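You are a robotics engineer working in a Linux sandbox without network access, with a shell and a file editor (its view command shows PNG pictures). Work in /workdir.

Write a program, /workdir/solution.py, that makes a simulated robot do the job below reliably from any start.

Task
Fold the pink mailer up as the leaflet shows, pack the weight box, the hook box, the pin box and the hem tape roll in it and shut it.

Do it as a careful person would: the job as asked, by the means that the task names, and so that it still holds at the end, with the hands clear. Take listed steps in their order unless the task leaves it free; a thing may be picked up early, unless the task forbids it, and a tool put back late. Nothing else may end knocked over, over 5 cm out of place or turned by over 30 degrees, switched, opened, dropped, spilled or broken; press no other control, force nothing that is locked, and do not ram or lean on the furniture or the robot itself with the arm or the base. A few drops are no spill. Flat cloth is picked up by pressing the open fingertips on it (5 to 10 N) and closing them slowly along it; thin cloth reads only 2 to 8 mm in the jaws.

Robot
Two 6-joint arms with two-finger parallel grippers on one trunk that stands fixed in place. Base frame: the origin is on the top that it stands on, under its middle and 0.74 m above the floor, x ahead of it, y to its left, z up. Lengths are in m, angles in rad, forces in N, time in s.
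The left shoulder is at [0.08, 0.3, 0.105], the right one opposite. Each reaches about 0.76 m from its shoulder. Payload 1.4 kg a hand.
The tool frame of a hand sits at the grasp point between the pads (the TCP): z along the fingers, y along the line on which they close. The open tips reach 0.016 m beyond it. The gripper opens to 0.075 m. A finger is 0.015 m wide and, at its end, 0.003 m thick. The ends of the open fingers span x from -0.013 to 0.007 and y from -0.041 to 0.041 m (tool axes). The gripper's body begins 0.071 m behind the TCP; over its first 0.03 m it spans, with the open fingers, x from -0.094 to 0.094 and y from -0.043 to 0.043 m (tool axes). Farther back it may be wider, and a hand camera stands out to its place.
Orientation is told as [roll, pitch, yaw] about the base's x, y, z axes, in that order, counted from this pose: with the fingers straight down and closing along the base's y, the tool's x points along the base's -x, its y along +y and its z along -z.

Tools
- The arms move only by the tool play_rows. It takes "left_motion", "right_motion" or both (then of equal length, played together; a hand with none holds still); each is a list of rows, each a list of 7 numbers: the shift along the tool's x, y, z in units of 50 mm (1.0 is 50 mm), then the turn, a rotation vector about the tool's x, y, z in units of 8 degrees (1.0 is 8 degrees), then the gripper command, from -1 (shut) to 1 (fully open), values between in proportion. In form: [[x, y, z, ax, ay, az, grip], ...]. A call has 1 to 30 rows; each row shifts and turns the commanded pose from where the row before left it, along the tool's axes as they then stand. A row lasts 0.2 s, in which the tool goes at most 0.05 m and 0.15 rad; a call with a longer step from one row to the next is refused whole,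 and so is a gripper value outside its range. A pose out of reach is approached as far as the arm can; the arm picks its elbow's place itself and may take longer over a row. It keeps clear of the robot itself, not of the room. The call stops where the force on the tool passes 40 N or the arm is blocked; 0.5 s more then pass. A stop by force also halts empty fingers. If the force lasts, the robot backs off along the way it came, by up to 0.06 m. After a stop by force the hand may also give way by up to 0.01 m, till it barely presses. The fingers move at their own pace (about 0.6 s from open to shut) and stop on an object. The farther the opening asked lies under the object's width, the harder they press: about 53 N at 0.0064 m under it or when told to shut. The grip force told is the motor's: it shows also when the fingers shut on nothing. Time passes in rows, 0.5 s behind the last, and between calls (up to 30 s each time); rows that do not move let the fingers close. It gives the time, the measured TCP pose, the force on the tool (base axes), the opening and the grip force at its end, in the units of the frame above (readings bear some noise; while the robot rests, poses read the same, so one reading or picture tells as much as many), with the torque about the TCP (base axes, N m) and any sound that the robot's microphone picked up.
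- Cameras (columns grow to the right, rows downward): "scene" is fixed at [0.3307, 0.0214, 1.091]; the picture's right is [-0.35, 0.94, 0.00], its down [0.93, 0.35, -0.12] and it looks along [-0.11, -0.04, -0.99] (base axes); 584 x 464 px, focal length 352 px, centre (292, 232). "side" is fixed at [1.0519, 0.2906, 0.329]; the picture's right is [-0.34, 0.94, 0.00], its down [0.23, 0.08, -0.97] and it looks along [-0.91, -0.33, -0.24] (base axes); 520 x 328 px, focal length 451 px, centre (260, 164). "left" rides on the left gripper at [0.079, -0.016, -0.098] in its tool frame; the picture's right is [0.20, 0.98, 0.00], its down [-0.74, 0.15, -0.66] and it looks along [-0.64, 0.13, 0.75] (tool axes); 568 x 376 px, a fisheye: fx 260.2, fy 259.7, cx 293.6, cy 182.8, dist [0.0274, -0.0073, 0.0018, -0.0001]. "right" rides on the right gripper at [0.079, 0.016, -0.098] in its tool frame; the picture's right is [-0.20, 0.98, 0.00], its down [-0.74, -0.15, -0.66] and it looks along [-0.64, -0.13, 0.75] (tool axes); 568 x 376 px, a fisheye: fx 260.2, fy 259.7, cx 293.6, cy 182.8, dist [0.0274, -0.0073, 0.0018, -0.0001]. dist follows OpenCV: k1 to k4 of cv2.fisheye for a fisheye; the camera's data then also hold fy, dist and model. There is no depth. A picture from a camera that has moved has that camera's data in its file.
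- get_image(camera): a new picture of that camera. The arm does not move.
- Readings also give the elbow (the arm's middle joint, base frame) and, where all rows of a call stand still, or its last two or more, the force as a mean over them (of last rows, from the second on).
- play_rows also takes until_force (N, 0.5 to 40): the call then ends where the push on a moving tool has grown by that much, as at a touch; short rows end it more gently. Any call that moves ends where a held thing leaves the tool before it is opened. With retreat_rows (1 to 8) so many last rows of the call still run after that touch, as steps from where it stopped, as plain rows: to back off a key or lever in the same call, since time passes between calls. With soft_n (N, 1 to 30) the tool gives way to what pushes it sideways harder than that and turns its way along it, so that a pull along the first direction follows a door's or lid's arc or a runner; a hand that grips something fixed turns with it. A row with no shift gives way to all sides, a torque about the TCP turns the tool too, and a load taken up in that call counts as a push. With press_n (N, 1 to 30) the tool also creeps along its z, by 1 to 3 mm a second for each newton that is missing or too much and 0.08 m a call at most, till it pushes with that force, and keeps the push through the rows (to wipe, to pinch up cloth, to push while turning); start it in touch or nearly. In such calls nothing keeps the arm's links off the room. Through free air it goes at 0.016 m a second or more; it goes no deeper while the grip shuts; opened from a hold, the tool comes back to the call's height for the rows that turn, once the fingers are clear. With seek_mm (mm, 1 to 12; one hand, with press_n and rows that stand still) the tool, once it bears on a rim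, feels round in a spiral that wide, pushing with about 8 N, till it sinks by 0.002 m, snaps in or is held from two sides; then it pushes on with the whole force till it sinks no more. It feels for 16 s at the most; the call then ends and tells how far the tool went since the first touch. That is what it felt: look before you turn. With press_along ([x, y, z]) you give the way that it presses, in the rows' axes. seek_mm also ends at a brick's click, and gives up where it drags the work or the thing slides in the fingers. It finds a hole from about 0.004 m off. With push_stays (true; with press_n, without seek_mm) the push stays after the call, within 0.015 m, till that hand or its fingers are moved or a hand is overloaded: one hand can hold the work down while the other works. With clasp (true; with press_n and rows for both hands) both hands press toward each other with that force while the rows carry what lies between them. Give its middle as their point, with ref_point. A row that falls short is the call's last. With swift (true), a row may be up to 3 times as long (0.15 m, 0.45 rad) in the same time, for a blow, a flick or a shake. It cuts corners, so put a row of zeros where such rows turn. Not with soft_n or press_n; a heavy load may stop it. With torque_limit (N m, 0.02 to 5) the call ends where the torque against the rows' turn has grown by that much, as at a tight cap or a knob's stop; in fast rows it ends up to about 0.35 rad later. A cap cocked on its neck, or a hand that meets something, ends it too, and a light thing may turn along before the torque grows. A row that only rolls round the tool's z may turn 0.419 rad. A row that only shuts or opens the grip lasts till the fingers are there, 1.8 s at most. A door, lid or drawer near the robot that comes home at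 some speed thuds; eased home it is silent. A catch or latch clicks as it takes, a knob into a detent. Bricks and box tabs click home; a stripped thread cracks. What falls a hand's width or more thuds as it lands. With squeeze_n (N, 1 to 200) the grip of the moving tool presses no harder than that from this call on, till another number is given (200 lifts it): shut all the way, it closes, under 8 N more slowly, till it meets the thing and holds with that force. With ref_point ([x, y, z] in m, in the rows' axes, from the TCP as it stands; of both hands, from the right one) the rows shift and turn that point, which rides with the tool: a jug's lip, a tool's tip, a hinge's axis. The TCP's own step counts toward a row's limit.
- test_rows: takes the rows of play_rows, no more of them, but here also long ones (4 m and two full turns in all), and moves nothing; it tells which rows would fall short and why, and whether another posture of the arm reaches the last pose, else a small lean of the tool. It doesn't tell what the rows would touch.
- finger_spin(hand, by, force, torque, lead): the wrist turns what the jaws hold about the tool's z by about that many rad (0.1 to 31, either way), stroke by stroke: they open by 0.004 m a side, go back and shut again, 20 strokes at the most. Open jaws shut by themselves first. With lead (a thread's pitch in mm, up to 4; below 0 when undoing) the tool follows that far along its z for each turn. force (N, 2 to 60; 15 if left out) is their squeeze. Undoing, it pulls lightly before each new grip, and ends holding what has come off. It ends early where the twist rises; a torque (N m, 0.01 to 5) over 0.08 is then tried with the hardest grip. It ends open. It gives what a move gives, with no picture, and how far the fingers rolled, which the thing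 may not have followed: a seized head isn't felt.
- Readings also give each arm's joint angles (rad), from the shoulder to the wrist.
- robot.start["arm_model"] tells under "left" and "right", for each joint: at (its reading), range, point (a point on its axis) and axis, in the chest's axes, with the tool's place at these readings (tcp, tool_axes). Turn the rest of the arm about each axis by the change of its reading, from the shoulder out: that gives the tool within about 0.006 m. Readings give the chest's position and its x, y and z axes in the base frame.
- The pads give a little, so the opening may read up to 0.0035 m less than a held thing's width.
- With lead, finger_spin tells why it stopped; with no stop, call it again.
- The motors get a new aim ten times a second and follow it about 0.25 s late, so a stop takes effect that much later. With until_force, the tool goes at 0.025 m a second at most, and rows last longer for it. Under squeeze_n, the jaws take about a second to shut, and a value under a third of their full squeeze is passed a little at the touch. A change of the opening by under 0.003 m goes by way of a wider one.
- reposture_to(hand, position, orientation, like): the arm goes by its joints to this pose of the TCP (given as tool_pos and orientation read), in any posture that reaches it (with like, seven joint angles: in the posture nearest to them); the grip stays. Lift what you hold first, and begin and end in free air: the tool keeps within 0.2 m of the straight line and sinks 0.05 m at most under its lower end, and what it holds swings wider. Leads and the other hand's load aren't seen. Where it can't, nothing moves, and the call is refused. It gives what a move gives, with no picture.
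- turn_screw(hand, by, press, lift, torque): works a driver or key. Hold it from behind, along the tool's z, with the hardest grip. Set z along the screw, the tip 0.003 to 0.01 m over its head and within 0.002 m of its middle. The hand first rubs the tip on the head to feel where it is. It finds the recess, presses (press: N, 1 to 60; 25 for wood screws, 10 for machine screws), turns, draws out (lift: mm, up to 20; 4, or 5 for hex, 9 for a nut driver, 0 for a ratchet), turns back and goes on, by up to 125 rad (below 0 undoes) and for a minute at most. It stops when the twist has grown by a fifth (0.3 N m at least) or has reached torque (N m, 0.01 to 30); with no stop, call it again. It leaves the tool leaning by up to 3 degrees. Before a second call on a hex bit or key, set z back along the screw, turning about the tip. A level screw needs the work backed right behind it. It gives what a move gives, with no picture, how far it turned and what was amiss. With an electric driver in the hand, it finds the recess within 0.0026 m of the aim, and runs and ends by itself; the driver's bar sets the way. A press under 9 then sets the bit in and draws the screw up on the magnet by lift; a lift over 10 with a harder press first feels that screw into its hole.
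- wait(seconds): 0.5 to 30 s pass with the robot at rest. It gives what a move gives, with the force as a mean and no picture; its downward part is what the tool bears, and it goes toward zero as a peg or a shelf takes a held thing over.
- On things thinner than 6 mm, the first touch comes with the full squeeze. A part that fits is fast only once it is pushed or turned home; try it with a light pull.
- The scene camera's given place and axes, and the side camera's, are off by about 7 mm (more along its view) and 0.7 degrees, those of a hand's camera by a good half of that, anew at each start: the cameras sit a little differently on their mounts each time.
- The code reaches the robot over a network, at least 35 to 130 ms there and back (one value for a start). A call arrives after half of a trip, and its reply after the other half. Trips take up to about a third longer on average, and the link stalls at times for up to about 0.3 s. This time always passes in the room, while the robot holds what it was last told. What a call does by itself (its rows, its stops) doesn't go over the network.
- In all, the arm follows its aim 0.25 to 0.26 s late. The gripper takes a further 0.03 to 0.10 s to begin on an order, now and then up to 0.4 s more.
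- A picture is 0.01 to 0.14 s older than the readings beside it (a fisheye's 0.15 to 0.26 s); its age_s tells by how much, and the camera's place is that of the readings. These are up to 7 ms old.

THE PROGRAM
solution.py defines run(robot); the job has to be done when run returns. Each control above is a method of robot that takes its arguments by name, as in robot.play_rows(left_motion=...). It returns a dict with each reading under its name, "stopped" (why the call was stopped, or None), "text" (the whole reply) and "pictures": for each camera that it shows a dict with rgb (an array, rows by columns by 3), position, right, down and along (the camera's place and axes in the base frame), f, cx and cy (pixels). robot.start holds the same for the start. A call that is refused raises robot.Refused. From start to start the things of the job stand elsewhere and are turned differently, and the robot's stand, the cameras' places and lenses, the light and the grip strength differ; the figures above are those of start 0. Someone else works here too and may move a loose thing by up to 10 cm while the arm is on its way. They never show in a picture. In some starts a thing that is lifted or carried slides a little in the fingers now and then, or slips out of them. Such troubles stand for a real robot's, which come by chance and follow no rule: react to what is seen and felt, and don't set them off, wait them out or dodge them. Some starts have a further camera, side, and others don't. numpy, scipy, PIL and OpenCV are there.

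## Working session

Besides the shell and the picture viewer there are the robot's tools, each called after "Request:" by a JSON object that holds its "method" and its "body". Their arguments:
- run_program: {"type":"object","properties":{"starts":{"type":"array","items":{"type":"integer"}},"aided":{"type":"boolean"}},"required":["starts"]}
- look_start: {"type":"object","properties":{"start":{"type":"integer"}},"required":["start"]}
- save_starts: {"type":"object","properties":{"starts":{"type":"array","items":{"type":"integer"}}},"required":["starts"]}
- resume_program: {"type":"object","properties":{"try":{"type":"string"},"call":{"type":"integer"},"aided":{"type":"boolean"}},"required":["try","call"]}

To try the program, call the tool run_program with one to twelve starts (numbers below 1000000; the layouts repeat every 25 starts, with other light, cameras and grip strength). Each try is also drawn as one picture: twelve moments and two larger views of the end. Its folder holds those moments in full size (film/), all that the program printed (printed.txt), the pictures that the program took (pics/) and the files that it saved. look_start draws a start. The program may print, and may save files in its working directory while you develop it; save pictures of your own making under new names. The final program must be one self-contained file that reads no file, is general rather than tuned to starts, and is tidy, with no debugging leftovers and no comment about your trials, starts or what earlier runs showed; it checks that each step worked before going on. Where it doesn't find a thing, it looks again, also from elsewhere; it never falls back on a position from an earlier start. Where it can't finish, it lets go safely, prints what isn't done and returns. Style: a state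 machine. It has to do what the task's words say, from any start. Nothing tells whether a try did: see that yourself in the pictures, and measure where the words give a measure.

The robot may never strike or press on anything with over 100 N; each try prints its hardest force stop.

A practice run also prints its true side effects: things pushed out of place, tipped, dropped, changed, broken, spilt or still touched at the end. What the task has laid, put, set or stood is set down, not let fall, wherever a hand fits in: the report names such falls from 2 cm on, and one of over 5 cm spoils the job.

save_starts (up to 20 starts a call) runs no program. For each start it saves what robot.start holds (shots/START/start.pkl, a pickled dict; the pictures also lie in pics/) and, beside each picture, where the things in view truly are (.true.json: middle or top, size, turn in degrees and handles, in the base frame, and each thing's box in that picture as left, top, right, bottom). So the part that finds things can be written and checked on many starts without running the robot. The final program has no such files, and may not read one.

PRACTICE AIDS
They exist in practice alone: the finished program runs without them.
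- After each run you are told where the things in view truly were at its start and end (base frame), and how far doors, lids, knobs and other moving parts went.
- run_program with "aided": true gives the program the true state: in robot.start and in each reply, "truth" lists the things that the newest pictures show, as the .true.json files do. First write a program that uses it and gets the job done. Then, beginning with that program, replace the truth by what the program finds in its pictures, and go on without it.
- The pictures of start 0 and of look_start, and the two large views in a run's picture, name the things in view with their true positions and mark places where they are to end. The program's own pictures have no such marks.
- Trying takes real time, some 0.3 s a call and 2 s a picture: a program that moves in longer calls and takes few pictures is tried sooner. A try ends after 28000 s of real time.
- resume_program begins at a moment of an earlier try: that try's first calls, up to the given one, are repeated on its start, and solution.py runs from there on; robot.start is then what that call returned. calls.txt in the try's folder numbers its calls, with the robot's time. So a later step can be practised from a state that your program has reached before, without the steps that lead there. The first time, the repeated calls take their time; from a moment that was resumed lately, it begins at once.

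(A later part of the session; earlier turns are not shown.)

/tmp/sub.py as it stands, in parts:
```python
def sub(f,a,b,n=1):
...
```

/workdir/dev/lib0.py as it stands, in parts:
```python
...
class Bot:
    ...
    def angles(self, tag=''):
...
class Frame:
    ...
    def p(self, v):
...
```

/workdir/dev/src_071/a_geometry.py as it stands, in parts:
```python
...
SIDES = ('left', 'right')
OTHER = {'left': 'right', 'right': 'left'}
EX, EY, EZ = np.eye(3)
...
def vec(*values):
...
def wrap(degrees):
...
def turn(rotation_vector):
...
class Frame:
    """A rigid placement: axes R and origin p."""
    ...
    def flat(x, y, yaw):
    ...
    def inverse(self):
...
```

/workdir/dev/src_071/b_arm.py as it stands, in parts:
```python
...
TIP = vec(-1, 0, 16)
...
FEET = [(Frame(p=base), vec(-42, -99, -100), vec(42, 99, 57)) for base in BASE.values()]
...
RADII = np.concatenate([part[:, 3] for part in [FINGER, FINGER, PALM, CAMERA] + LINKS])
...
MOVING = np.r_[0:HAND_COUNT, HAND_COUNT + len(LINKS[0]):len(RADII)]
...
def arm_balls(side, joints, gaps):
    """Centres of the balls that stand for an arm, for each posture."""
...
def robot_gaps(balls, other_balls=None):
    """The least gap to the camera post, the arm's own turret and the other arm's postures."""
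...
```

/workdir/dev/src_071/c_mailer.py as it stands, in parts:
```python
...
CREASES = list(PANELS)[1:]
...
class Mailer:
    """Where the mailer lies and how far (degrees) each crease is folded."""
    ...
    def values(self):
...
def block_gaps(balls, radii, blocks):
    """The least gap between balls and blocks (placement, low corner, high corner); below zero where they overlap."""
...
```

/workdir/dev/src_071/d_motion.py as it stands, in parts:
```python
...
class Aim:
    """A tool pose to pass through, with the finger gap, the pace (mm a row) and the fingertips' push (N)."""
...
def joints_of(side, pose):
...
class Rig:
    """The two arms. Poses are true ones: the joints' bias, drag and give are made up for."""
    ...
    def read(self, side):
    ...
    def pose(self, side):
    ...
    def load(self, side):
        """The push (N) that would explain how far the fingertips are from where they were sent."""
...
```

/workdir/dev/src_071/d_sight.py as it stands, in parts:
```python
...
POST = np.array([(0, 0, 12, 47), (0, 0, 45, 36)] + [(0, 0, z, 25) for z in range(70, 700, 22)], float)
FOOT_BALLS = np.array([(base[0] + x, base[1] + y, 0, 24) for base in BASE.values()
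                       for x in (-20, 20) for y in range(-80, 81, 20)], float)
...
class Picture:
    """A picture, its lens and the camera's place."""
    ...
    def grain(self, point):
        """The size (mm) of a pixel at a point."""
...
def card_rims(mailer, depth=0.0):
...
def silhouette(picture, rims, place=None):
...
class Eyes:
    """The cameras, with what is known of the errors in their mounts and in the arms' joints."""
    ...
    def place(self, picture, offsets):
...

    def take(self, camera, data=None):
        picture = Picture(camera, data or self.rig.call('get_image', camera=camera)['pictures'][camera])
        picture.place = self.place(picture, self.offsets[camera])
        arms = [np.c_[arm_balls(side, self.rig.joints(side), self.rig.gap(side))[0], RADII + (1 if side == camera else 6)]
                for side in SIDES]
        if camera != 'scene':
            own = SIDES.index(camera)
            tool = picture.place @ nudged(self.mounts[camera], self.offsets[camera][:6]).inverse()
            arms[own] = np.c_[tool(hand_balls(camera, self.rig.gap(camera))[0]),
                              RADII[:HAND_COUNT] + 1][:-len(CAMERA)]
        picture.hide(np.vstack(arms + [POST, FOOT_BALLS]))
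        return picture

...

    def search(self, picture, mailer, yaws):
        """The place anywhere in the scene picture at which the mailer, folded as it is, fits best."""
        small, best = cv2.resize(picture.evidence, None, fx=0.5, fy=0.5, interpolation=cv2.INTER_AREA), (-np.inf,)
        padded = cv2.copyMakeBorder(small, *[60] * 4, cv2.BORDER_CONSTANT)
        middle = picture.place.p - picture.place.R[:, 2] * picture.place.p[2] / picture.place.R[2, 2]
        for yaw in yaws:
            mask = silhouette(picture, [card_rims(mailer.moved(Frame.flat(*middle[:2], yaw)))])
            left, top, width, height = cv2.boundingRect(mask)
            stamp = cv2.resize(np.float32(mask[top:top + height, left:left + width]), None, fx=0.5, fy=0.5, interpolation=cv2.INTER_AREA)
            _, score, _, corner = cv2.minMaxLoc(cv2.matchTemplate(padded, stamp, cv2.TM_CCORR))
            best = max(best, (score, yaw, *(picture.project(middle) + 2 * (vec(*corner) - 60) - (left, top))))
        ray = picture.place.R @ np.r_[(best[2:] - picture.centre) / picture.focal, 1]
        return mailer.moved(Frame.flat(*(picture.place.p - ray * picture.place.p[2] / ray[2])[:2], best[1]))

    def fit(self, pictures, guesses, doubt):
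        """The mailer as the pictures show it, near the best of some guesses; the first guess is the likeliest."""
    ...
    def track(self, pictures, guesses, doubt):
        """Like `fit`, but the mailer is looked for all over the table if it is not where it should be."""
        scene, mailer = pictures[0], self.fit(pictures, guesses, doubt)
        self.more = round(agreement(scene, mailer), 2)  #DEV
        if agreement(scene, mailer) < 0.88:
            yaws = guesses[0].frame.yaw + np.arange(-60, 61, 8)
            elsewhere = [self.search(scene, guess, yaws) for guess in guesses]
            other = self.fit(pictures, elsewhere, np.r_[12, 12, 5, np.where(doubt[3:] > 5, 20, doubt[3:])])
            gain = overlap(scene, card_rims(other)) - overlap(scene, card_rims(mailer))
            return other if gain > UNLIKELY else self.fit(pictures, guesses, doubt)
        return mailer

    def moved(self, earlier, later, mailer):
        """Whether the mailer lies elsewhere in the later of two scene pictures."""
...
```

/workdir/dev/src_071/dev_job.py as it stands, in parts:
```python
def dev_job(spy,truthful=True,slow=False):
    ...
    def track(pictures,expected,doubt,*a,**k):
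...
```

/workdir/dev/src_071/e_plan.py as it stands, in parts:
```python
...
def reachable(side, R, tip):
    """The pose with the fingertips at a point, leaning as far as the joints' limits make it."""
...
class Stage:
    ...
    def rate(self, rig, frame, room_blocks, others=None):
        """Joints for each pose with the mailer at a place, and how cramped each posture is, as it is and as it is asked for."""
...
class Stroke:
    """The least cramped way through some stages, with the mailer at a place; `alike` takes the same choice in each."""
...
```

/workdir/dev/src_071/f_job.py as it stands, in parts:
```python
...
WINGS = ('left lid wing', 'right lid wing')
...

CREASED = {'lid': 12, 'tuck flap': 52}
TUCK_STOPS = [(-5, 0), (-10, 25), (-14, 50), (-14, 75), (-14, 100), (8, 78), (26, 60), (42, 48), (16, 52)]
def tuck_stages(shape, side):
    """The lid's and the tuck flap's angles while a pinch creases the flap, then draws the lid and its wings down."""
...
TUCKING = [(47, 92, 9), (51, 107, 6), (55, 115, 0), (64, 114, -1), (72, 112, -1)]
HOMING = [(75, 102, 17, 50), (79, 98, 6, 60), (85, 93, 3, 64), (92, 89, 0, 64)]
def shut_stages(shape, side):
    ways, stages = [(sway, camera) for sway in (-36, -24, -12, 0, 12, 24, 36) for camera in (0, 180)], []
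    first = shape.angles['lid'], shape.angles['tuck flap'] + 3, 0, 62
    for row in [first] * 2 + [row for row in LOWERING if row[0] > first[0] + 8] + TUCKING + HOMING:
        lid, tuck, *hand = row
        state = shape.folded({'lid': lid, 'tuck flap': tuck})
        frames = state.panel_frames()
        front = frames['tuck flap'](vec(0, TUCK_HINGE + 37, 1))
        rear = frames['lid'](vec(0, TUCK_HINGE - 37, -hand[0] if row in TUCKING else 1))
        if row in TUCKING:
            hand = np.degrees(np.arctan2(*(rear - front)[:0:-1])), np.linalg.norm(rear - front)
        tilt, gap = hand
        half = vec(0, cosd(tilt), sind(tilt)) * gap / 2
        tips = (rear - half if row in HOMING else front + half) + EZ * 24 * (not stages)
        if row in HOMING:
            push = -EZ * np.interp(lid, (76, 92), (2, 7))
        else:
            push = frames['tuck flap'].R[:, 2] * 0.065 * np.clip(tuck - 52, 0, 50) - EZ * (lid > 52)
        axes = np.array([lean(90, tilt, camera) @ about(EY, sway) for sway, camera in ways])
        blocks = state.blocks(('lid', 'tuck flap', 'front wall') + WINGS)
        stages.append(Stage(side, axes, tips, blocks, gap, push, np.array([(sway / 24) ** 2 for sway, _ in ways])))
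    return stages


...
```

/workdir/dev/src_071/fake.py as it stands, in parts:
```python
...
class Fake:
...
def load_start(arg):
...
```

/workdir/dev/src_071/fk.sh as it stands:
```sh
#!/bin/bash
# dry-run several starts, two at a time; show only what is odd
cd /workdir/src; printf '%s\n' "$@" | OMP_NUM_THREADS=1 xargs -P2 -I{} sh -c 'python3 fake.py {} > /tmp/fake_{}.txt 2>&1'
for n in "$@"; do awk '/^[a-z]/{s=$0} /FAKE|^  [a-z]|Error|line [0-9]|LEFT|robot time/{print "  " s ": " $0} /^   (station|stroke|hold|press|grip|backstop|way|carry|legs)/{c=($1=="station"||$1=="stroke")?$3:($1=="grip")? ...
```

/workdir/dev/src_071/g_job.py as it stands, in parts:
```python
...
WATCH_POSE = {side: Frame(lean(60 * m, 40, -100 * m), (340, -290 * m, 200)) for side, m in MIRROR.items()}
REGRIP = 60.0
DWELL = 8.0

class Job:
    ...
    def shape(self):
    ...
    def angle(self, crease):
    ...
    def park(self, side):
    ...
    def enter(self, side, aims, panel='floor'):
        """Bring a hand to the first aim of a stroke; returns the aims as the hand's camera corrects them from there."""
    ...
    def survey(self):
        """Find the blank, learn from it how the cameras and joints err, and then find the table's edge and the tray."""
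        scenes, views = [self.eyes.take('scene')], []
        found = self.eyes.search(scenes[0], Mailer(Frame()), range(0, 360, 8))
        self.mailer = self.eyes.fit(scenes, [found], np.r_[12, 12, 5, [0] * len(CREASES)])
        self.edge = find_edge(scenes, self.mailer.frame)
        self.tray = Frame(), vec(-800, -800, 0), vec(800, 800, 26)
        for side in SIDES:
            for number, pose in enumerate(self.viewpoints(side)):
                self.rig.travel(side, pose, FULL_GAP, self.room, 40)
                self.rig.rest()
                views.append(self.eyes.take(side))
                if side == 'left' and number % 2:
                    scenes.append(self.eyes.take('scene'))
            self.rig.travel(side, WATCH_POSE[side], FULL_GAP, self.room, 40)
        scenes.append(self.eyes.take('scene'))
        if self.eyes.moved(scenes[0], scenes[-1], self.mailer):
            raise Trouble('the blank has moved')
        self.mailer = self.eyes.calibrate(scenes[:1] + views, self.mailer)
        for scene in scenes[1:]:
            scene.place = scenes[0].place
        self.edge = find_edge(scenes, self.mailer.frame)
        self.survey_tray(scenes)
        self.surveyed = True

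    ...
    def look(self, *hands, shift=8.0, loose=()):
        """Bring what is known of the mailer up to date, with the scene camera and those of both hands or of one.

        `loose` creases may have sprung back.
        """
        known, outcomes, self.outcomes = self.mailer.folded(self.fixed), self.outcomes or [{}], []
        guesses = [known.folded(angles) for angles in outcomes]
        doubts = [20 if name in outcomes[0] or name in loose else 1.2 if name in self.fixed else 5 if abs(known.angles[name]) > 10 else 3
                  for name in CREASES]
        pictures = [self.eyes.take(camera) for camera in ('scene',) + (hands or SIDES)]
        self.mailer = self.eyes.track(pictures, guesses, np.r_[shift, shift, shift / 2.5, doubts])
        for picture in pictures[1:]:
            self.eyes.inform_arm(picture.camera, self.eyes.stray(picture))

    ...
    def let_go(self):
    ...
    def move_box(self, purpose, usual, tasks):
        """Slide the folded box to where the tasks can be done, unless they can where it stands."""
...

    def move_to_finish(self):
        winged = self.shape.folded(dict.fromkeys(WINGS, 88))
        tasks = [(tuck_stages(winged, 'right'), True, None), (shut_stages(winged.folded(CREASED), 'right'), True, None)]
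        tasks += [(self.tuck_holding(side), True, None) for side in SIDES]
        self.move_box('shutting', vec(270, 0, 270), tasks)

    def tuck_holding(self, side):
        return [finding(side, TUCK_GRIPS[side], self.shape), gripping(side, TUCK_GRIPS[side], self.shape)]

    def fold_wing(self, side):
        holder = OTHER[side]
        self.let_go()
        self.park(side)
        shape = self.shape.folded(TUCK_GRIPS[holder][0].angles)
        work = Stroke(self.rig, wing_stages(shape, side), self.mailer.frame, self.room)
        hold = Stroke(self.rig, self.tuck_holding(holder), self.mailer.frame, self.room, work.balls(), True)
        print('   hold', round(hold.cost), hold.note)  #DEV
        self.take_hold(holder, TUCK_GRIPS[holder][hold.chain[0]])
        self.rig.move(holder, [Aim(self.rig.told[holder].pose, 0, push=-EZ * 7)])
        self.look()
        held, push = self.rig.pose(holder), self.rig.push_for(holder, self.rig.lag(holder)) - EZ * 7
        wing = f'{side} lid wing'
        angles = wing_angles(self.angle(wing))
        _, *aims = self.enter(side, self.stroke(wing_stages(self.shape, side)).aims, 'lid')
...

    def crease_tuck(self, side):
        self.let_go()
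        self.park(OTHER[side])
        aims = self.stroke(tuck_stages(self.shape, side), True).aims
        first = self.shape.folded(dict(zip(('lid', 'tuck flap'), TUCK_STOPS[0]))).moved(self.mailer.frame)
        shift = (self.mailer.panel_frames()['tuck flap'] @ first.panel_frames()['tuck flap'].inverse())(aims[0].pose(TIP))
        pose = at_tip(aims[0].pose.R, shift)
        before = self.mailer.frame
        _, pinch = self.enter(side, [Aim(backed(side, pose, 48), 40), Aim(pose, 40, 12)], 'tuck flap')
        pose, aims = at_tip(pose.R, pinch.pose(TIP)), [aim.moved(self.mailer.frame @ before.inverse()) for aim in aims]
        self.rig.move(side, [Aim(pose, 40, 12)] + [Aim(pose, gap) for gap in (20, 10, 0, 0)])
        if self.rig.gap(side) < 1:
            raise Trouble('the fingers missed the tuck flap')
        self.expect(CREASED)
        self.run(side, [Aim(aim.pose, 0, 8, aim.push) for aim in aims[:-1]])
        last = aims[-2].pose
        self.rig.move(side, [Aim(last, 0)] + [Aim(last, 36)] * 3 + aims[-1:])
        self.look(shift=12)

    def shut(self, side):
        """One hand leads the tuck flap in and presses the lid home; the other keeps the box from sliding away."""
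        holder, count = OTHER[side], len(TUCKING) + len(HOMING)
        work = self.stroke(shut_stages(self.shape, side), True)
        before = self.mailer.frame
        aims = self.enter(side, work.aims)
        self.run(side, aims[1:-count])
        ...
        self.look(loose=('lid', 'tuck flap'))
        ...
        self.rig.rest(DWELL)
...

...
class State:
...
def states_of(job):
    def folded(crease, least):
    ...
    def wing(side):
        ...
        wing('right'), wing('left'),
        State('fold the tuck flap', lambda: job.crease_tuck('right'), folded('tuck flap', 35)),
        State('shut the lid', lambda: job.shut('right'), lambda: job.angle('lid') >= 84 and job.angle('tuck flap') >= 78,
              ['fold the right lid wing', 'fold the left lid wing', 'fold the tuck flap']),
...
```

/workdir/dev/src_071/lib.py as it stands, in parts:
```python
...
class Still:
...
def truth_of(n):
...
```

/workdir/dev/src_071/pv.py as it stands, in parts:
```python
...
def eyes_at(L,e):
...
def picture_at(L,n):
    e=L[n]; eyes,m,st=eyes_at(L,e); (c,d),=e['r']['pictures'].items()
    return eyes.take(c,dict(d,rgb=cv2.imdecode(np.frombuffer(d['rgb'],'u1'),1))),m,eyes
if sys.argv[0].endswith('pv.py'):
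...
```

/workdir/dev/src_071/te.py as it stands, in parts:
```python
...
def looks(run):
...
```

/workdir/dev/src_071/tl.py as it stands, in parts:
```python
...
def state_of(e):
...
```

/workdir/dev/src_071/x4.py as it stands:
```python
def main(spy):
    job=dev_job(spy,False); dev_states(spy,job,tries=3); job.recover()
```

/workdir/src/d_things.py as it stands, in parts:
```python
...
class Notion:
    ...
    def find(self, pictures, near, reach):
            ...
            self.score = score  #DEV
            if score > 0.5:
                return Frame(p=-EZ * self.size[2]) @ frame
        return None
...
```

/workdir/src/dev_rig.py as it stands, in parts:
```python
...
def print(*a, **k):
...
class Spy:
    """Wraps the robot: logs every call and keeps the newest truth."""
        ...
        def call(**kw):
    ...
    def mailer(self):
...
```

```bash
cd /workdir/src; python3 - <<'E'
exec(open('/tmp/sub.py').read())
sub('d_things.py',"            if score > 0.5:\n","            if score > (0.62 if kind == 'underside' else 0.48):\n")
# tracker
sub('d_sight.py','''    def search(self, picture, mailer, yaws):
        """The place anywhere in the scene picture at which the mailer, folded as it is, fits best."""''','''    def search(self, picture, mailer, yaws, reach):
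        """The place, within reach of the mailer's own, at which it fits the scene picture best, folded as it is."""''')
sub('d_sight.py','''        middle = picture.place.p - picture.place.R[:, 2] * picture.place.p[2] / picture.place.R[2, 2]
        for yaw in yaws:
            mask = silhouette(picture, [card_rims(mailer.moved(Frame.flat(*middle[:2], yaw)))])
            left, top, width, height = cv2.boundingRect(mask)
            stamp = cv2.resize(np.float32(mask[top:top + height, left:left + width]), None, fx=0.5, fy=0.5, interpolation=cv2.INTER_AREA)
            _, score, _, corner = cv2.minMaxLoc(cv2.matchTemplate(padded, stamp, cv2.TM_CCORR))
''','''        middle = mailer.frame.p
        for yaw in yaws:
            mask = silhouette(picture, [card_rims(mailer.moved(Frame.flat(*middle[:2], yaw)))])
            left, top, width, height = cv2.boundingRect(mask)
            scores = cv2.matchTemplate(padded, halved(mask[top:top + height, left:left + width]), cv2.TM_CCORR)
            near = cv2.circle(np.zeros(scores.shape, np.uint8), (left // 2 + 60, top // 2 + 60),
                              round(reach / picture.grain(middle) / 2), 1, -1)
            _, score, _, corner = cv2.minMaxLoc(scores, near)
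''')
sub('d_sight.py','''        small, best = cv2.resize(picture.evidence, None, fx=0.5, fy=0.5, interpolation=cv2.INTER_AREA), (-np.inf,)
        padded = cv2.copyMakeBorder(small, *[60] * 4, cv2.BORDER_CONSTANT)
''','''        def halved(image):
            return cv2.resize(np.float32(image), None, fx=0.5, fy=0.5, interpolation=cv2.INTER_AREA)

        padded, best = cv2.copyMakeBorder(halved(picture.evidence), *[60] * 4, cv2.BORDER_CONSTANT), (-np.inf,)
''')
sub('d_sight.py','is looked for all over the table if','is looked for farther afield if')
sub('d_sight.py','self.search(scene, guess, yaws) for','self.search(scene, guess, yaws, 190) for')
sub('d_sight.py','''    def take(self, camera, data=None):
        picture = Picture(camera, data or self.rig.call(''','''    def take(self, camera, clutter=(), data=None):
        """A new picture; `clutter` is balls round things that may hide the card."""
        picture = Picture(camera, data or self.rig.call(''')
sub('d_sight.py','np.vstack(arms + [POST, FOOT_BALLS])','np.vstack([*arms, POST, FOOT_BALLS, *clutter])')
sub('pv.py','eyes.take(c,dict','eyes.take(c,(),dict')
sub('g_job.py','''        found = self.eyes.search(scenes[0], Mailer(Frame()), range(0, 360, 8))
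''','''        found = self.eyes.search(scenes[0], Mailer(Frame(p=EX * 250)), range(0, 360, 8), 550)
''')
sub('g_job.py','''        pictures = [self.eyes.take(camera) for camera in ('scene',) + (hands or SIDES)]
''','''        contents = [np.r_[known.frame(vec(x, y, 14)), 22] for x in range(-66, 67, 22) for y in (-32, 0, 32) if self.packed]
        pictures = [self.eyes.take('scene', contents)] + [self.eyes.take(side) for side in hands or SIDES]
''')
# shutting
sub('g_job.py','''        winged = self.shape.folded(dict.fromkeys(WINGS, 88))
        tasks = [(tuck_stages(winged, 'right'), True, None), (shut_stages(winged.folded(CREASED), 'right'), True, None)]
        tasks += [(self.tuck_holding(side), True, None) for side in SIDES]
        self.move_box('shutting', vec(270, 0, 270), tasks)
''','''        """The box creeps toward its front while the wings are folded, which is allowed for."""
        winged = self.shape.folded(dict.fromkeys(WINGS, 88)).moved(Frame(p=-EY * 15))
        tasks = [(tuck_stages(winged, 'right'), True, None), (shut_stages(winged.folded(CREASED), 'right'), True, None)]
        tasks += [(self.tuck_holding(side), True, None) for side in SIDES]
        self.move_box('shutting', SHUTTING_PLACE, tasks)

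    def handier(self, stages_of):
        """The hand that has more room for a stroke on the lid; if both are cramped, the box is set elsewhere first."""
        self.let_go()
        costs = dict.fromkeys(SIDES, np.inf)
        for side, handicap in zip(SIDES, (40, 0)):
            with suppress(Trouble):
                costs[side] = handicap + Stroke(self.rig, stages_of(self.shape, side), self.mailer.frame, self.room, None, True).cost
        print('   handier', {side: np.round(cost).item() for side, cost in costs.items()})  #DEV
        if min(costs.values()) < 400:
            return min(costs, key=costs.get)
        self.move_box('shutting', SHUTTING_PLACE, [(stages_of(self.shape, 'right'), True, None)])
        return 'right'
''')
sub('g_job.py','REGRIP = 60.0\n','SHUTTING_PLACE = vec(275, 0, 270)\nREGRIP = 60.0\n')
sub('g_job.py','''    def crease_tuck(self, side):
        self.let_go()
''','''    def crease_tuck(self):
        side = self.handier(tuck_stages)
''')
sub('g_job.py','''    def shut(self, side):
        """One hand leads the tuck flap in and presses the lid home; the other keeps the box from sliding away."""
        holder, count = OTHER[side], len(TUCKING) + len(HOMING)
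''','''    def shut(self):
        """One hand leads the tuck flap in and presses the lid home; the other keeps the box from sliding away."""
        side = self.handier(shut_stages)
        holder, count = OTHER[side], len(TUCKING) + len(HOMING)
        self.park(holder)
''')
sub('g_job.py',"lambda: job.crease_tuck('right')","job.crease_tuck")
sub('g_job.py',"lambda: job.shut('right')","job.shut")
sub('f_job.py',"CREASED = {'lid': 12, 'tuck flap': 52}","CREASED = {'lid': 7, 'tuck flap': 50}")
E
grep -n "search(" *.py; cat te.py | head -40; ./mk.sh x4.py; ./fk.sh 071_start84:579 071_start86:526 071_start83:512 071_start91:386; grep -hE "handier|station" /tmp/fake_071_start8*.txt /tmp/fake_071_start91*
```

```text
d_motion.py:173:            row = int(re.search(r'\d+', short).group()) - 1 if short else -1
d_sight.py:276:    def search(self, picture, mailer, yaws, reach):
d_sight.py:318:            elsewhere = [self.search(scene, guess, yaws, 190) for guess in guesses]
g_job.py:92:        found = self.eyes.search(scenes[0], Mailer(Frame(p=EX * 250)), range(0, 360, 8), 550)
t1.py:4:    p=eyes.take('scene',s['pictures']['scene']); m=eyes.search(p,Mailer(Frame()),range(0,360,8)); c=m.values[:3]
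t2.py:5:    p=eyes.take('scene',s['pictures']['scene']); m=eyes.search(p,Mailer(Frame()),range(0,360,8)); m,d=eyes.fit([p],m,np.r_[12,12,5,[0]*len(CREASES)])
t8.py:4:    p=eyes.take('scene',s['pictures']['scene']); m=eyes.search(p,Mailer(Frame()),range(0,360,8)); p.wobble=p.wobble*0+1e-4; m,d=eyes.fit([p],m,np.r_[12,12,5,[0]*len(CREASES)])
t9.py:5:    p=eyes.take('scene',s['pictures']['scene']); m=eyes.search(p,Mailer(Frame()),range(0,360,8)); p.wobble=p.wobble*0+1e-4; m,d=eyes.fit([p],m,np.r_[12,12,5,[0]*len(CREASES)])
"""te.py RUN_START... : replay the looks with the real tracker."""
exec(open('/workdir/src/pv.py').read())
def looks(run):
    L=load(run)
    for k in pickle.load(open(f'/workdir/runs/{run.replace("_","_start")}/looks.pkl','rb')):
        k=unplain(k); got=[picture_at(L,n) for n in range(k['n']-len(k['cameras'])+1,k['n']+1)]
        if not isinstance(k['expected'],list): k['expected']=[k['expected']]
        yield k,[g[0] for g in got],got[-1][2]
if sys.argv[0].endswith('te.py'):
    E=[]; C={}; H=[]; A=[]
    for run in sys.argv[1:]:
        for k,pics,eyes in looks(run):
            t=time.time(); m=eyes.track(pics,k['expected'],k['doubt']); T=k['truth']; d=T.frame.inverse()@m.frame; note=eyes.note; X=k['expected'][0]
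            err={n:m.angles[n]-T.angles[n] for n in k['fresh']}; E.append([*d.p[:2],d.yaw,time.time()-t]); A.append(eyes.more); odd=''
            for n,e in err.items(): C.setdefault(SHORT[n],[]).append(e)
            T=Mailer(T.frame,{**X.angles,**{n:T.angles[n] for n in k['fresh']}})
            for p in pics[1:]:
                tip=eyes.rig.foot[p.camera](tool_frame(p.camera,eyes.rig.joints(p.camera))(TIP))-getattr(eyes.rig,'stray',{}).get(p.camera,0); got=m.frame.local(tip+eyes.stray(p)); p.wobble=np.r_[[6.]*3,np.radians([1.5]*3)]
                if np.linalg.norm(tip-WATCH_POSE[p.camera](TIP))<15: continue
                eyes.settle([p],T,T,np.r_[0,0,0,[0 if n in k['fresh'] else 3 for n in CREASES]],reaches=(14,9,7,5,4,3,3))
                if eyes.note[0][0]>35 and eyes.note[0][1]<1.2:
                    ref=T.frame.local(tip+eyes.stray(p)); H.append([*(got-ref),*(m.frame.local(tip)-ref)])
                    if np.linalg.norm(got-ref)>6: odd+=f' {p.camera} {(got-ref).round()}'
            bad={SHORT[n]:(round(X.angles[n]),round(m.angles[n]),round(T.angles[n])) for n,e in err.items() if abs(e)>12}
            if bad or odd or np.linalg.norm(d.p)>5 or abs(d.yaw)>2: print(run,k['n'],'@%d'%k['number'],d.p[:2].round(),round(d.yaw,1),bad,[n for n,_ in note],A[-1],odd)
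    E=np.array(E); print(len(E),'rms',np.sqrt((E**2).mean(0)),'max',np.abs(E).max(0)); print({n:round(float(np.sqrt(np.mean(np.square(e))))) for n,e in C.items()})
    print('tip rms corrected/not',np.sqrt((np.array(H)**2).mean(0)),'agreement',np.percentile(A,(0,5,25,50))*100)
 shut the lid: stroke left 281 2 2 2 2 2 2 2 4 253 2 2 2 2 36>-72 c107 |
 shut the lid: FAKE: robot gap 6, table gap 30 ('left', 3, 4, [[182.0, 55.0, 97.0], [278.0, 66.0, 60.0]]) ['shut', 'follow']
 shut the lid: LEFT []
 shut the lid: 071_start84:579 robot time 880 cpu 2.2 tests 2
 fold the tuck flap: legs 160.0 [('left', '30>90 c-90', [-94.0, -25.0, 32.0], 
 fold the tuck flap: FAKE: robot gap 11, table gap 78 ('left', 7, 8, [[176.0, 241.0, 48.0], [360.0, -266.0, 193.0]]) ['crease_tuck', 'handier', 'move_
 fold the tuck flap: FAKE: robot gap 11, table gap 78 ('left', 0, 7, [[176.0, 241.0, 48.0], [360.0, -266.0, 193.0]]) ['crease_tuck', 'handier', 'move_
 shut the lid: legs 490.0 [('left', '30>90 c-90', [-94.0, -25.0, 32.0], 
 shut the lid: FAKE: robot gap 11, table gap 78 ('left', 4, 10, [[176.0, 241.0, 48.0], [361.0, -267.0, 193.0]]) ['shut', 'handier', 'move_box', 'bring
 shut the lid: FAKE: robot gap 12, table gap 78 ('left', 0, 1, [[176.0, 240.0, 48.0], [361.0, -267.0, 193.0]]) ['shut', 'handier', 'move_box', 'bring'
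 shut the lid: backstop 196 64 117 60>-135 c-176 | 60>-135 c131
 shut the lid: FAKE: robot gap 11, table gap 85 ('both', 2, 11, [[325.0, -70.0, 63.0], [248.0, 14.0, 177.0]]) ['shut', 'run', 'move']
 shut the lid: FAKE: robot gap 12, table gap 86 ('both', 2, 3, [[307.0, -53.0, 65.0], [251.0, 12.0, 158.0]]) ['shut', 'follow']
 shut the lid: FAKE: robot gap 5, table gap 85 ('both', 2, 3, [[305.0, -52.0, 65.0], [252.0, 12.0, 153.0]]) ['shut', 'follow']
 shut the lid: FAKE: robot gap 1, table gap 85 ('both', 2, 3, [[304.0, -51.0, 65.0], [250.0, 14.0, 138.0]]) ['shut', 'follow']
 shut the lid: FAKE: robot gap -4, table gap 85 ('both', 2, 4, [[304.0, -51.0, 65.0], [247.0, 22.0, 133.0]]) ['shut', 'follow']
 shut the lid: FAKE: robot gap -3, table gap 85 ('both', 2, 4, [[304.0, -51.0, 65.0], [243.0, 29.0, 119.0]]) ['shut', 'follow']
 shut the lid: FAKE: robot gap -3, table gap 86 ('both', 2, 3, [[310.0, -56.0, 65.0], [231.0, 43.0, 116.0]]) ['shut', 'follow']
 shut the lid: FAKE: robot gap -2, table gap 88 ('both', 0, 2, [[310.0, -56.0, 65.0], [229.0, 44.0, 115.0]]) ['shut', 'follow']
 shut the lid: FAKE: robot gap 5, table gap 88 ('both', 0, 2, [[310.0, -56.0, 65.0], [225.0, 44.0, 108.0]]) ['shut', 'together']
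 shut the lid: FAKE: robot gap 1, table gap 82 ('both', 4, 11, [[322.0, -62.0, 61.0], [225.0, 44.0, 114.0]]) ['shut', 'together']
 shut the lid: LEFT []
 shut the lid: FAKE: robot gap 3, table gap 87 ('both', 0, 4, [[333.0, -73.0, 65.0], [227.0, 48.0, 142.0]]) []
 shut the lid: FAKE: robot gap 3, table gap 87 ('both', 0, 4, [[333.0, -73.0, 65.0], [227.0, 48.0, 142.0]]) ['move']
 shut the lid: 071_start86:526 robot time 973 cpu 9.8 tests 19
 shut the lid: LEFT []
 shut the lid: 071_start83:512 robot time 827 cpu 2.9 tests 3
 set the box between the arms: station 72 205 [235. -20.] 285 [161, 33, 0, 0]
 fold the tuck flap: stroke right 114 2 3 7 18 37 19 11 8 8 1 75>106 c82 | 75>
 shut the lid: LEFT []
 shut the lid: 071_start91:386 robot time 815 cpu 11.9 tests 0
   handier {'left': 96.0, 'right': 63.0}
   handier {'left': 77.0, 'right': 35.0}
   handier {'left': 321.0, 'right': inf}
   handier {'left': inf, 'right': 598.0}
   station 38 30 [235. 160.] 285 [7]
   FAKE: robot gap 11, table gap 78 ('left', 7, 8, [[176.0, 241.0, 48.0], [360.0, -266.0, 193.0]]) ['crease_tuck', 'handier', 'move_box', 'bring', 'carry', 'move']
   FAKE: robot gap 11, table gap 78 ('left', 0, 7, [[176.0, 241.0, 48.0], [360.0, -266.0, 193.0]]) ['crease_tuck', 'handier', 'move_box', 'let_go', 'move']
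   handier {'left': 10967.0, 'right': inf}
   station 42 33 [255. -20.] 225 [15]
   FAKE: robot gap 11, table gap 78 ('left', 4, 10, [[176.0, 241.0, 48.0], [361.0, -267.0, 193.0]]) ['shut', 'handier', 'move_box', 'bring', 'take_hold', 'move']
   FAKE: robot gap 12, table gap 78 ('left', 0, 1, [[176.0, 240.0, 48.0], [361.0, -267.0, 193.0]]) ['shut', 'handier', 'move_box', 'bring', 'take_hold', 'move']
   station 72 205 [235. -20.] 285 [161, 33, 0, 0]
   handier {'left': 2290.0, 'right': 114.0}
   handier {'left': 154.0, 'right': 64.0}
```

```bash
cd /workdir/src; cat > /tmp/s1.py <<'E'
import sys; args=sys.argv[1:]; sys.argv=['x']; __name__='x'
exec(open('/workdir/src/fake.py').read())
f=Fake(load_start(args[0])); f.name='x'; spy=Spy(f); job=dev_job(spy,False); self=job
print(self.mailer.frame.p,self.mailer.frame.yaw,self.angle('lid'),self.angle('tuck flap'))
for side in ('right',):
    st={'shut':shut_stages,'tuck':tuck_stages}[args[1]](self.shape,side)
    R=[s.rate(job.rig,self.mailer.frame,job.room) for s in st]; C=np.array([r[1] for r in R]).T
    for k in np.argsort(np.minimum(C,3000).sum(1))[:5]:
        q=np.array([r[0][k] for r in R]); print(side,k,np.minimum(C[k],9999).round().astype(int).tolist()); j=np.argmax(C[k]); print('    worst',j,q[j].round(2).tolist(),'gap',robot_gaps(arm_balls(side,q[j],0)).round())
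E
python3 /tmp/s1.py 071_start84:579 shut; python3 /tmp/s1.py 071_start86:530 tuck;  python3 /tmp/s1.py 071_start83:516 tuck
```

```text
[219.8  55.3   0. ] -72.67467526053419 4.2317557624542586 47.24972167838165
right 0 [9999, 4, 2, 2, 2, 2, 2, 2, 2, 2, 2, 2, 2]
    worst 0 [0.9, 0.53, 0.66, 1.56, -0.51, -0.87] gap [130.]
right 2 [9999, 9999, 1, 1, 1, 1, 1, 2, 11, 1, 1, 1, 1]
    worst 0 [0.98, 0.76, 0.24, 1.87, -0.32, -0.85] gap [73.]
right 4 [9999, 9999, 9999, 2, 0, 0, 0, 135, 1406, 1, 0, 0, 0]
    worst 0 [1.05, 0.8, 0.24, 1.96, -0.15, -0.81] gap [60.]
right 6 [9999, 9999, 9999, 9999, 3, 0, 0, 62, 1273, 3, 0, 0, 0]
    worst 0 [1.11, 0.85, 0.24, 2.05, -0.0, -0.76] gap [53.]
right 8 [9999, 9999, 9999, 9999, 9999, 9999, 8, 210, 1380, 14, 47, 54, 59]
    worst 0 [1.16, 0.91, 0.24, 2.15, 0.14, -0.7] gap [51.]
[186.1  96.1   0. ] -77.03858286714967 -10.74845075591921 5.75978694084861
right 20 [0, 0, 0, 3, 39, 8, 8, 513, 0, 207]
    worst 7 [1.56, -0.32, 2.99, -1.08, 0.29, -1.55] gap [3.]
right 26 [0, 0, 0, 5, 34, 9, 2, 9999, 0, 0]
    worst 7 [1.28, -0.39, 3.03, -1.06, -0.25, -1.55] gap [35.]
right 19 [0, 0, 0, 6, 38, 9, 104, 1909, 0, 1062]
    worst 7 [1.59, -0.18, 2.9, -1.14, 0.32, -1.55] gap [-11.]
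right 18 [0, 0, 0, 0, 5, 0, 573, 4285, 0, 1395]
    worst 7 [1.61, -0.07, 2.82, -1.16, 0.34, -1.55] gap [-28.]
right 14 [0, 0, 0, 0, 25, 4, 1243, 4596, 6, 2128]
    worst 7 [1.75, -0.15, 2.87, -1.13, 0.73, -1.54] gap [-27.]
[225.  -18.1   0. ] -93.58189304797962 -21.920972501111834 16.14228324127599
right 13 [0, 0, 0, 0, 1, 1, 4, 122, 0, 14]
    worst 7 [1.84, -0.26, 2.99, -1.16, 1.11, -1.57] gap [9.]
right 8 [5, 0, 0, 0, 1, 0, 14, 794, 4, 754]
    worst 7 [1.9, -0.13, 2.91, -1.21, 1.44, -1.58] gap [-4.]
right 12 [0, 0, 0, 0, 0, 0, 28, 1440, 0, 284]
    worst 7 [1.8, -0.14, 2.91, -1.21, 1.07, -1.57] gap [-11.]
right 18 [0, 0, 0, 0, 12, 2, 4, 9999, 0, 3]
    worst 7 [1.68, -0.4, 3.06, -1.08, 0.69, -1.57] gap [22.]
right 14 [0, 0, 0, 0, 28, 3, 4, 9999, 0, 0]
    worst 7 [1.89, -0.43, 3.07, -1.07, 1.17, -1.57] gap [29.]
```

```bash
cd /workdir/src; python3 - <<'E'
exec(open('/tmp/sub.py').read())
s=open('g_job.py').read()
a=s.index('    def move_to_finish('); b=s.index('    def tuck_holding(')
s=s[:a]+'''    def move_to_finish(self):
        """Set the box where the lid's remaining folds can be made; it creeps toward its front with each wing."""
        open_wings = [side for side in SIDES if self.angle(f'{side} lid wing') < 50]
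        later = self.shape.folded(dict.fromkeys(WINGS, 88)).moved(Frame(p=-EY * 6 * len(open_wings)))
        tasks = [shut_stages(later.folded(CREASED), 'right')] + [self.tuck_holding(OTHER[side]) for side in open_wings]
        if self.angle('tuck flap') < 35:
            tasks.append(tuck_stages(later, 'right'))
        self.move_box('shutting', vec(275, 0, 270), [(stages, True, None) for stages in tasks])

    def handier(self, stages_of):
        """The hand that has more room for a stroke on the lid; if neither has enough, the box is set elsewhere first."""
        self.let_go()
        costs = dict.fromkeys(SIDES, np.inf)
        for side, handicap in zip(SIDES, (200, 0)):
            with suppress(Trouble):
                costs[side] = handicap + Stroke(self.rig, stages_of(self.shape, side), self.mailer.frame, self.room, None, True).cost
        print('   handier', {side: np.round(cost).item() for side, cost in costs.items()})  #DEV
        if min(costs.values()) < 1200:
            return min(costs, key=costs.get)
        self.move_to_finish()
        return 'right'

'''+s[b:]
open('g_job.py','w').write(s)
sub('g_job.py','SHUTTING_PLACE = vec(275, 0, 270)\n','')
sub('f_job.py','for row in [first] * 2 + [row','for row in [first] + [row')
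sub('f_job.py',"tips = (rear - half if row in HOMING else front + half) + EZ * 24 * (not stages)","tips = rear - half if row in HOMING else front + half")
sub('g_job.py',"""        before = self.mailer.frame
        aims = self.enter(side, work.aims)
        self.run(side, aims[1:-count])
""","""        before, first = self.mailer.frame, work.aims[0]
        aims = self.enter(side, [Aim(reachable(side, first.pose.R, first.pose(TIP) + EZ * 24), first.gap)] + work.aims)
        self.run(side, aims[1:-count])
""")
E
./mk.sh x4.py; ./fk.sh 071_start84:579 071_start86:526 071_start83:512 071_start91:386 071_start84:436 071_start86:419; grep -hE "handier|station" /tmp/fake_071_start8*.txt /tmp/fake_071_start91*
cat > /tmp/te2.py <<'E'
import sys; args=sys.argv[1:]; sys.argv=['x']; exec(open('/workdir/src/te.py').read())
for run in args:
    E=[]
    for k,pics,eyes in looks(run):
        if k['number']<10: continue
        X=k['expected']
        if np.linalg.norm(X[0].frame.p)>600: X=[x.moved(k['truth'].frame) for x in X]
        if k['number']>10:
            L=load(run) if not E else L; n=k['n']-len(k['cameras'])+1; e=L[n]; (c,d),=e['r']['pictures'].items()
            eyes,_,_=eyes_at(L,e); pics[0]=eyes.take(c,[np.r_[X[0].frame(vec(x, y, 14)), 22] for x in range(-66, 67, 22) for y in (-32, 0, 32)],dict(d,rgb=cv2.imdecode(np.frombuffer(d['rgb'],'u1'),1)))
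        else: L=load(run)
        m=eyes.track(pics,X,k['doubt']); T=k['truth']; d=T.frame.inverse()@m.frame; o=T.frame.inverse()@k['got'].frame
        err=[m.angles[n]-T.angles[n] for n in ('lid','tuck flap')+WINGS if n in k['fresh']]; old=[k['got'].angles[n]-T.angles[n] for n in ('lid','tuck flap')+WINGS if n in k['fresh']]
        E.append([np.linalg.norm(d.p),abs(d.yaw),max(np.abs(err+[0])),min(20,np.linalg.norm(o.p)),abs(o.yaw),max(np.abs(old+[0])),eyes.more*100])
    E=np.array(E); print(run,len(E),'mean',E.mean(0),'max',E.max(0)[:6],'agree min',E[:,6].min())
E
export OMP_NUM_THREADS=1; python3 /tmp/te2.py 071_91 071_84 071_86 & python3 /tmp/te2.py 071_83 071_77 071_81; wait
```

```text
 shut the lid: LEFT []
 shut the lid: 071_start84:579 robot time 871 cpu 1.7 tests 0
 fold the tuck flap: stroke right 598 0 0 0 3 40 8 6 408 0 133 60>106 c-88 | 6
 fold the tuck flap: FAKE: robot gap 11, table gap 108 ('right', 2, 12, [[341.0, 288.0, 205.0], [165.0, 50.0, 164.0]]) ['crease_tuck', 'run', 'move']
 shut the lid: stroke right 982 2 2 2 2 2 5 45 906 8 2 2 2 36>102 c-77 |
 shut the lid: FAKE: out of reach right [0.86, -0.78, 1.66, 0.76, -0.27, -0.84]
 shut the lid: FAKE: robot gap 7, table gap 39 ('right', 3, 4, [[251.0, 116.0, 68.0], [176.0, 110.0, 122.0]]) ['shut', 'follow']
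 shut the lid: LEFT []
 shut the lid: 071_start86:526 robot time 927 cpu 3.0 tests 7
 shut the lid: LEFT []
 shut the lid: 071_start83:512 robot time 827 cpu 2.5 tests 3
 set the box between the arms: station 71 184 [235. -20.] 285 [28, 0, 0, 146]
 fold the tuck flap: stroke right 114 2 3 7 18 37 19 11 8 8 1 75>106 c82 | 75>
 shut the lid: LEFT []
 shut the lid: 071_start91:386 robot time 815 cpu 8.0 tests 0
 set the box between the arms: station 61 150 [275. -60.] 255 [13, 0, 102, 24]
 fold the right lid wing: hold 104 76 27 60>-105 c76
 shut the lid: LEFT []
 shut the lid: 071_start84:436 robot time 789 cpu 9.5 tests 0
 set the box between the arms: station 71 199 [215. 20.] 285 [46, 0, 0, 141]
 fold the tuck flap: stroke right 112 5 4 6 17 36 18 10 8 7 0 75>106 c82 | 75>
 shut the lid: LEFT []
 shut the lid: 071_start86:419 robot time 890 cpu 8.3 tests 0
   handier {'left': 256.0, 'right': 63.0}
   handier {'left': 234.0, 'right': 33.0}
   station 61 150 [275. -60.] 255 [13, 0, 102, 24]
   handier {'left': 206.0, 'right': 3.0}
   handier {'left': 354.0, 'right': 14.0}
   handier {'left': 479.0, 'right': 29.0}
   station 71 199 [215.  20.] 285 [46, 0, 0, 141]
   handier {'left': 660.0, 'right': 112.0}
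   handier {'left': 1497.0, 'right': 29.0}
   handier {'left': inf, 'right': 598.0}
   handier {'left': 1973.0, 'right': 982.0}
   station 71 184 [235. -20.] 285 [28, 0, 0, 146]
   handier {'left': 2450.0, 'right': 114.0}
   handier {'left': 312.0, 'right': 28.0}
071_91 21 mean [ 3.   0.4  4.1 10.8 19.9  6.8 90.7] max [ 5.8  0.8 11.2 20.  44.6 18.7] agree min 83.0
071_83 38 mean [ 2.9  0.3  9.6  2.9  0.3 10.  94.3] max [ 5.7  1.2 57.3  5.7  1.2 57.3] agree min 88.0
071_84 42 mean [ 2.1  0.4  4.6  2.1  0.4  4.5 95.3] max [ 3.3  0.9 17.7  3.3  0.9 17.2] agree min 91.0
071_77 38 mean [ 1.5  0.3  7.5  1.5  0.3  7.5 95.9] max [ 3.4  0.9 17.1  3.4  0.9 17. ] agree min 92.0
071_81 38 mean [ 1.1  0.3  7.4  1.1  0.3  7.4 94.3] max [ 3.4  0.7 16.1  3.3  0.7 16.1] agree min 89.0
071_86 40 mean [ 2.1  0.3  3.7  2.2  0.3  3.7 91. ] max [5.1 1.6 8.4 5.1 1.6 8.3] agree min 82.0
```

```bash
cd /workdir/src; grep -hE "'(llw|rlw|lid|tf|lfe|rfe|lbe|rbe|fw|bw)': -?([2-9][0-9]|1[0-9][0-9])" ../runs/071_start*/out.txt | sed -E "s/ +/ /g; s/'[lr](iw|wt)': -?[0-9]+,? ?//g" | cut -c1-130 | head -30; cat > /tmp/ts.py <<'E'
exec(open('/workdir/src/lib.py').read()); import os
E=[]
for n in sorted(int(x) for x in os.listdir('/workdir/shots')):
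    s=pickle.load(open(f'/workdir/shots/{n}/start.pkl','rb')); eyes=Eyes(Rig(Still(s))); p=eyes.take('scene',(),s['pictures']['scene'])
    m=eyes.search(p,Mailer(Frame(p=EX*250)),range(0,360,8),550); m=eyes.fit([p],[m],np.r_[12,12,5,[0]*len(CREASES)]); t=truth_of(n)['pink mailer']
    E.append([n,np.linalg.norm(m.frame.p[:2]-np.array(t['centre'][:2])*1e3),abs(wrap(m.frame.yaw-t['yaw']))])
E=np.array(E); print(len(E),E.max(0))
E
OMP_NUM_THREADS=1 python3 /tmp/ts.py
```

```text
 [391 t=602] {'rlw': 20} [260, 1] -93.0 tilt 0 rlw=13
 [445 t=683] {'rlw': 57, } [248, -21] -94.0 tilt 0 rlw=16
 [464 t=704] {'rlw': 24, } [248, -21] -94.0 tilt 0 lid=-14 tf=15 rlw=85
 [468 t=708] OFF [ 4.8 -0.7] 0.4 {'rlw': 23, } [248, -21] -94.0 tilt 0 lid=-20
 [473 t=721] {'rlw': 23, } [248, -21] -94.0 tilt 0 
 [189 t=272] {'lfe': 21} [235, -20] -69.0 tilt 0 
 [193 t=278] {'lfe': 21} [235, -20] -69.0 tilt 0 
 [198 t=282] {'lfe': 21} [235, -20] -69.0 tilt 0 
 [203 t=291] {'lfe': 21} [235, -20] -69.0 tilt 0 
 [209 t=302] {'lfe': 21, 'rfe': 15} [235, -20] -69.0 tilt 0 rfe=94
 [214 t=314] {'lfe': 22, 'rfe': 15} [210, -96] -89.0 tilt 0 
 [217 t=322] {'lfe': 22} [210, -97] -89.0 tilt 0 
 [224 t=336] {'lfe': 22, 'rfe': 15} [208, -98] -90.0 tilt 0 bw=47 rbe=89
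 [229 t=343] {'lfe': 22, 'rfe': 15} [230, -40] -75.0 tilt 0 
 [233 t=346] {'lfe': 21, 'rfe': 12} [230, -40] -75.0 tilt 0 
 [237 t=351] {'lfe': 20, 'rfe': 12} [230, -40] -75.0 tilt 0 
 [440 t=702] OFF [ -298.7 -1309.9] -41.8 {'bw': -29, 'tf': -9, 'lid': -19, } [232, -21] -75.0 tilt 0 
25 [24.  27.   1.3]
```

```bash
cd /workdir/src; cat > /tmp/sh.py <<'E'
import sys; sys.argv=['x']; exec(open('/workdir/src/tl.py').read())
for run,n,side in (('071_83',140,'right'),('071_91',69,'left')):
    L=load(run); e=L[n]; st,rig,m,t=state_of(e); T=rig.sent[side]; rows=e['kw'][side+'_motion']; P=[]
    for r in rows: r=np.array(r); T=T@Frame(turn(r[3:6]*np.radians(8)),r[:3]*50); P.append(T)
    got=rig.read(side); print(run,len(rows),[round(np.linalg.norm(p.p-got.p)) for p in P],got.p)
    for p in P[:3] if n==140 else P[-4:]:
        q=joints_of(side,p); b=arm_balls(side,q,0); print('  ',q.round(2).tolist(),robot_gaps(b).round(),block_gaps(b[:,MOVING],RADII[MOVING],FEET).round(),p.p.round())
E
python3 /tmp/sh.py; grep -A12 "^fold up the front" ../runs/071_start91/out.txt | grep -E "press|stroke" | cut -c1-100
```

```text
   stroke left 1 0 0 12>-149 c90 | 12>-89 c90
   press 37 37 24>-59 c19
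   in ['fold_wall', 'press', 'move', 'play']
   press 35 35 24>-59 c19
   stroke right 209 0 0 7 3 1 0 0 7 154 18 6 0 0 0 48>126 c108 | 60>135 c97 | 60>135 c141 | 60>135 cTraceback (most recent call last):
  File "/tmp/sh.py", line 1, in <module>
    import sys; sys.argv=['x']; exec(open('/workdir/src/tl.py').read())
                                ~~~~^^^^^^^^^^^^^^^^^^^^^^^^^^^^^^^^^^^
  File "<string>", line 9, in <module>
IndexError: list index out of range
```

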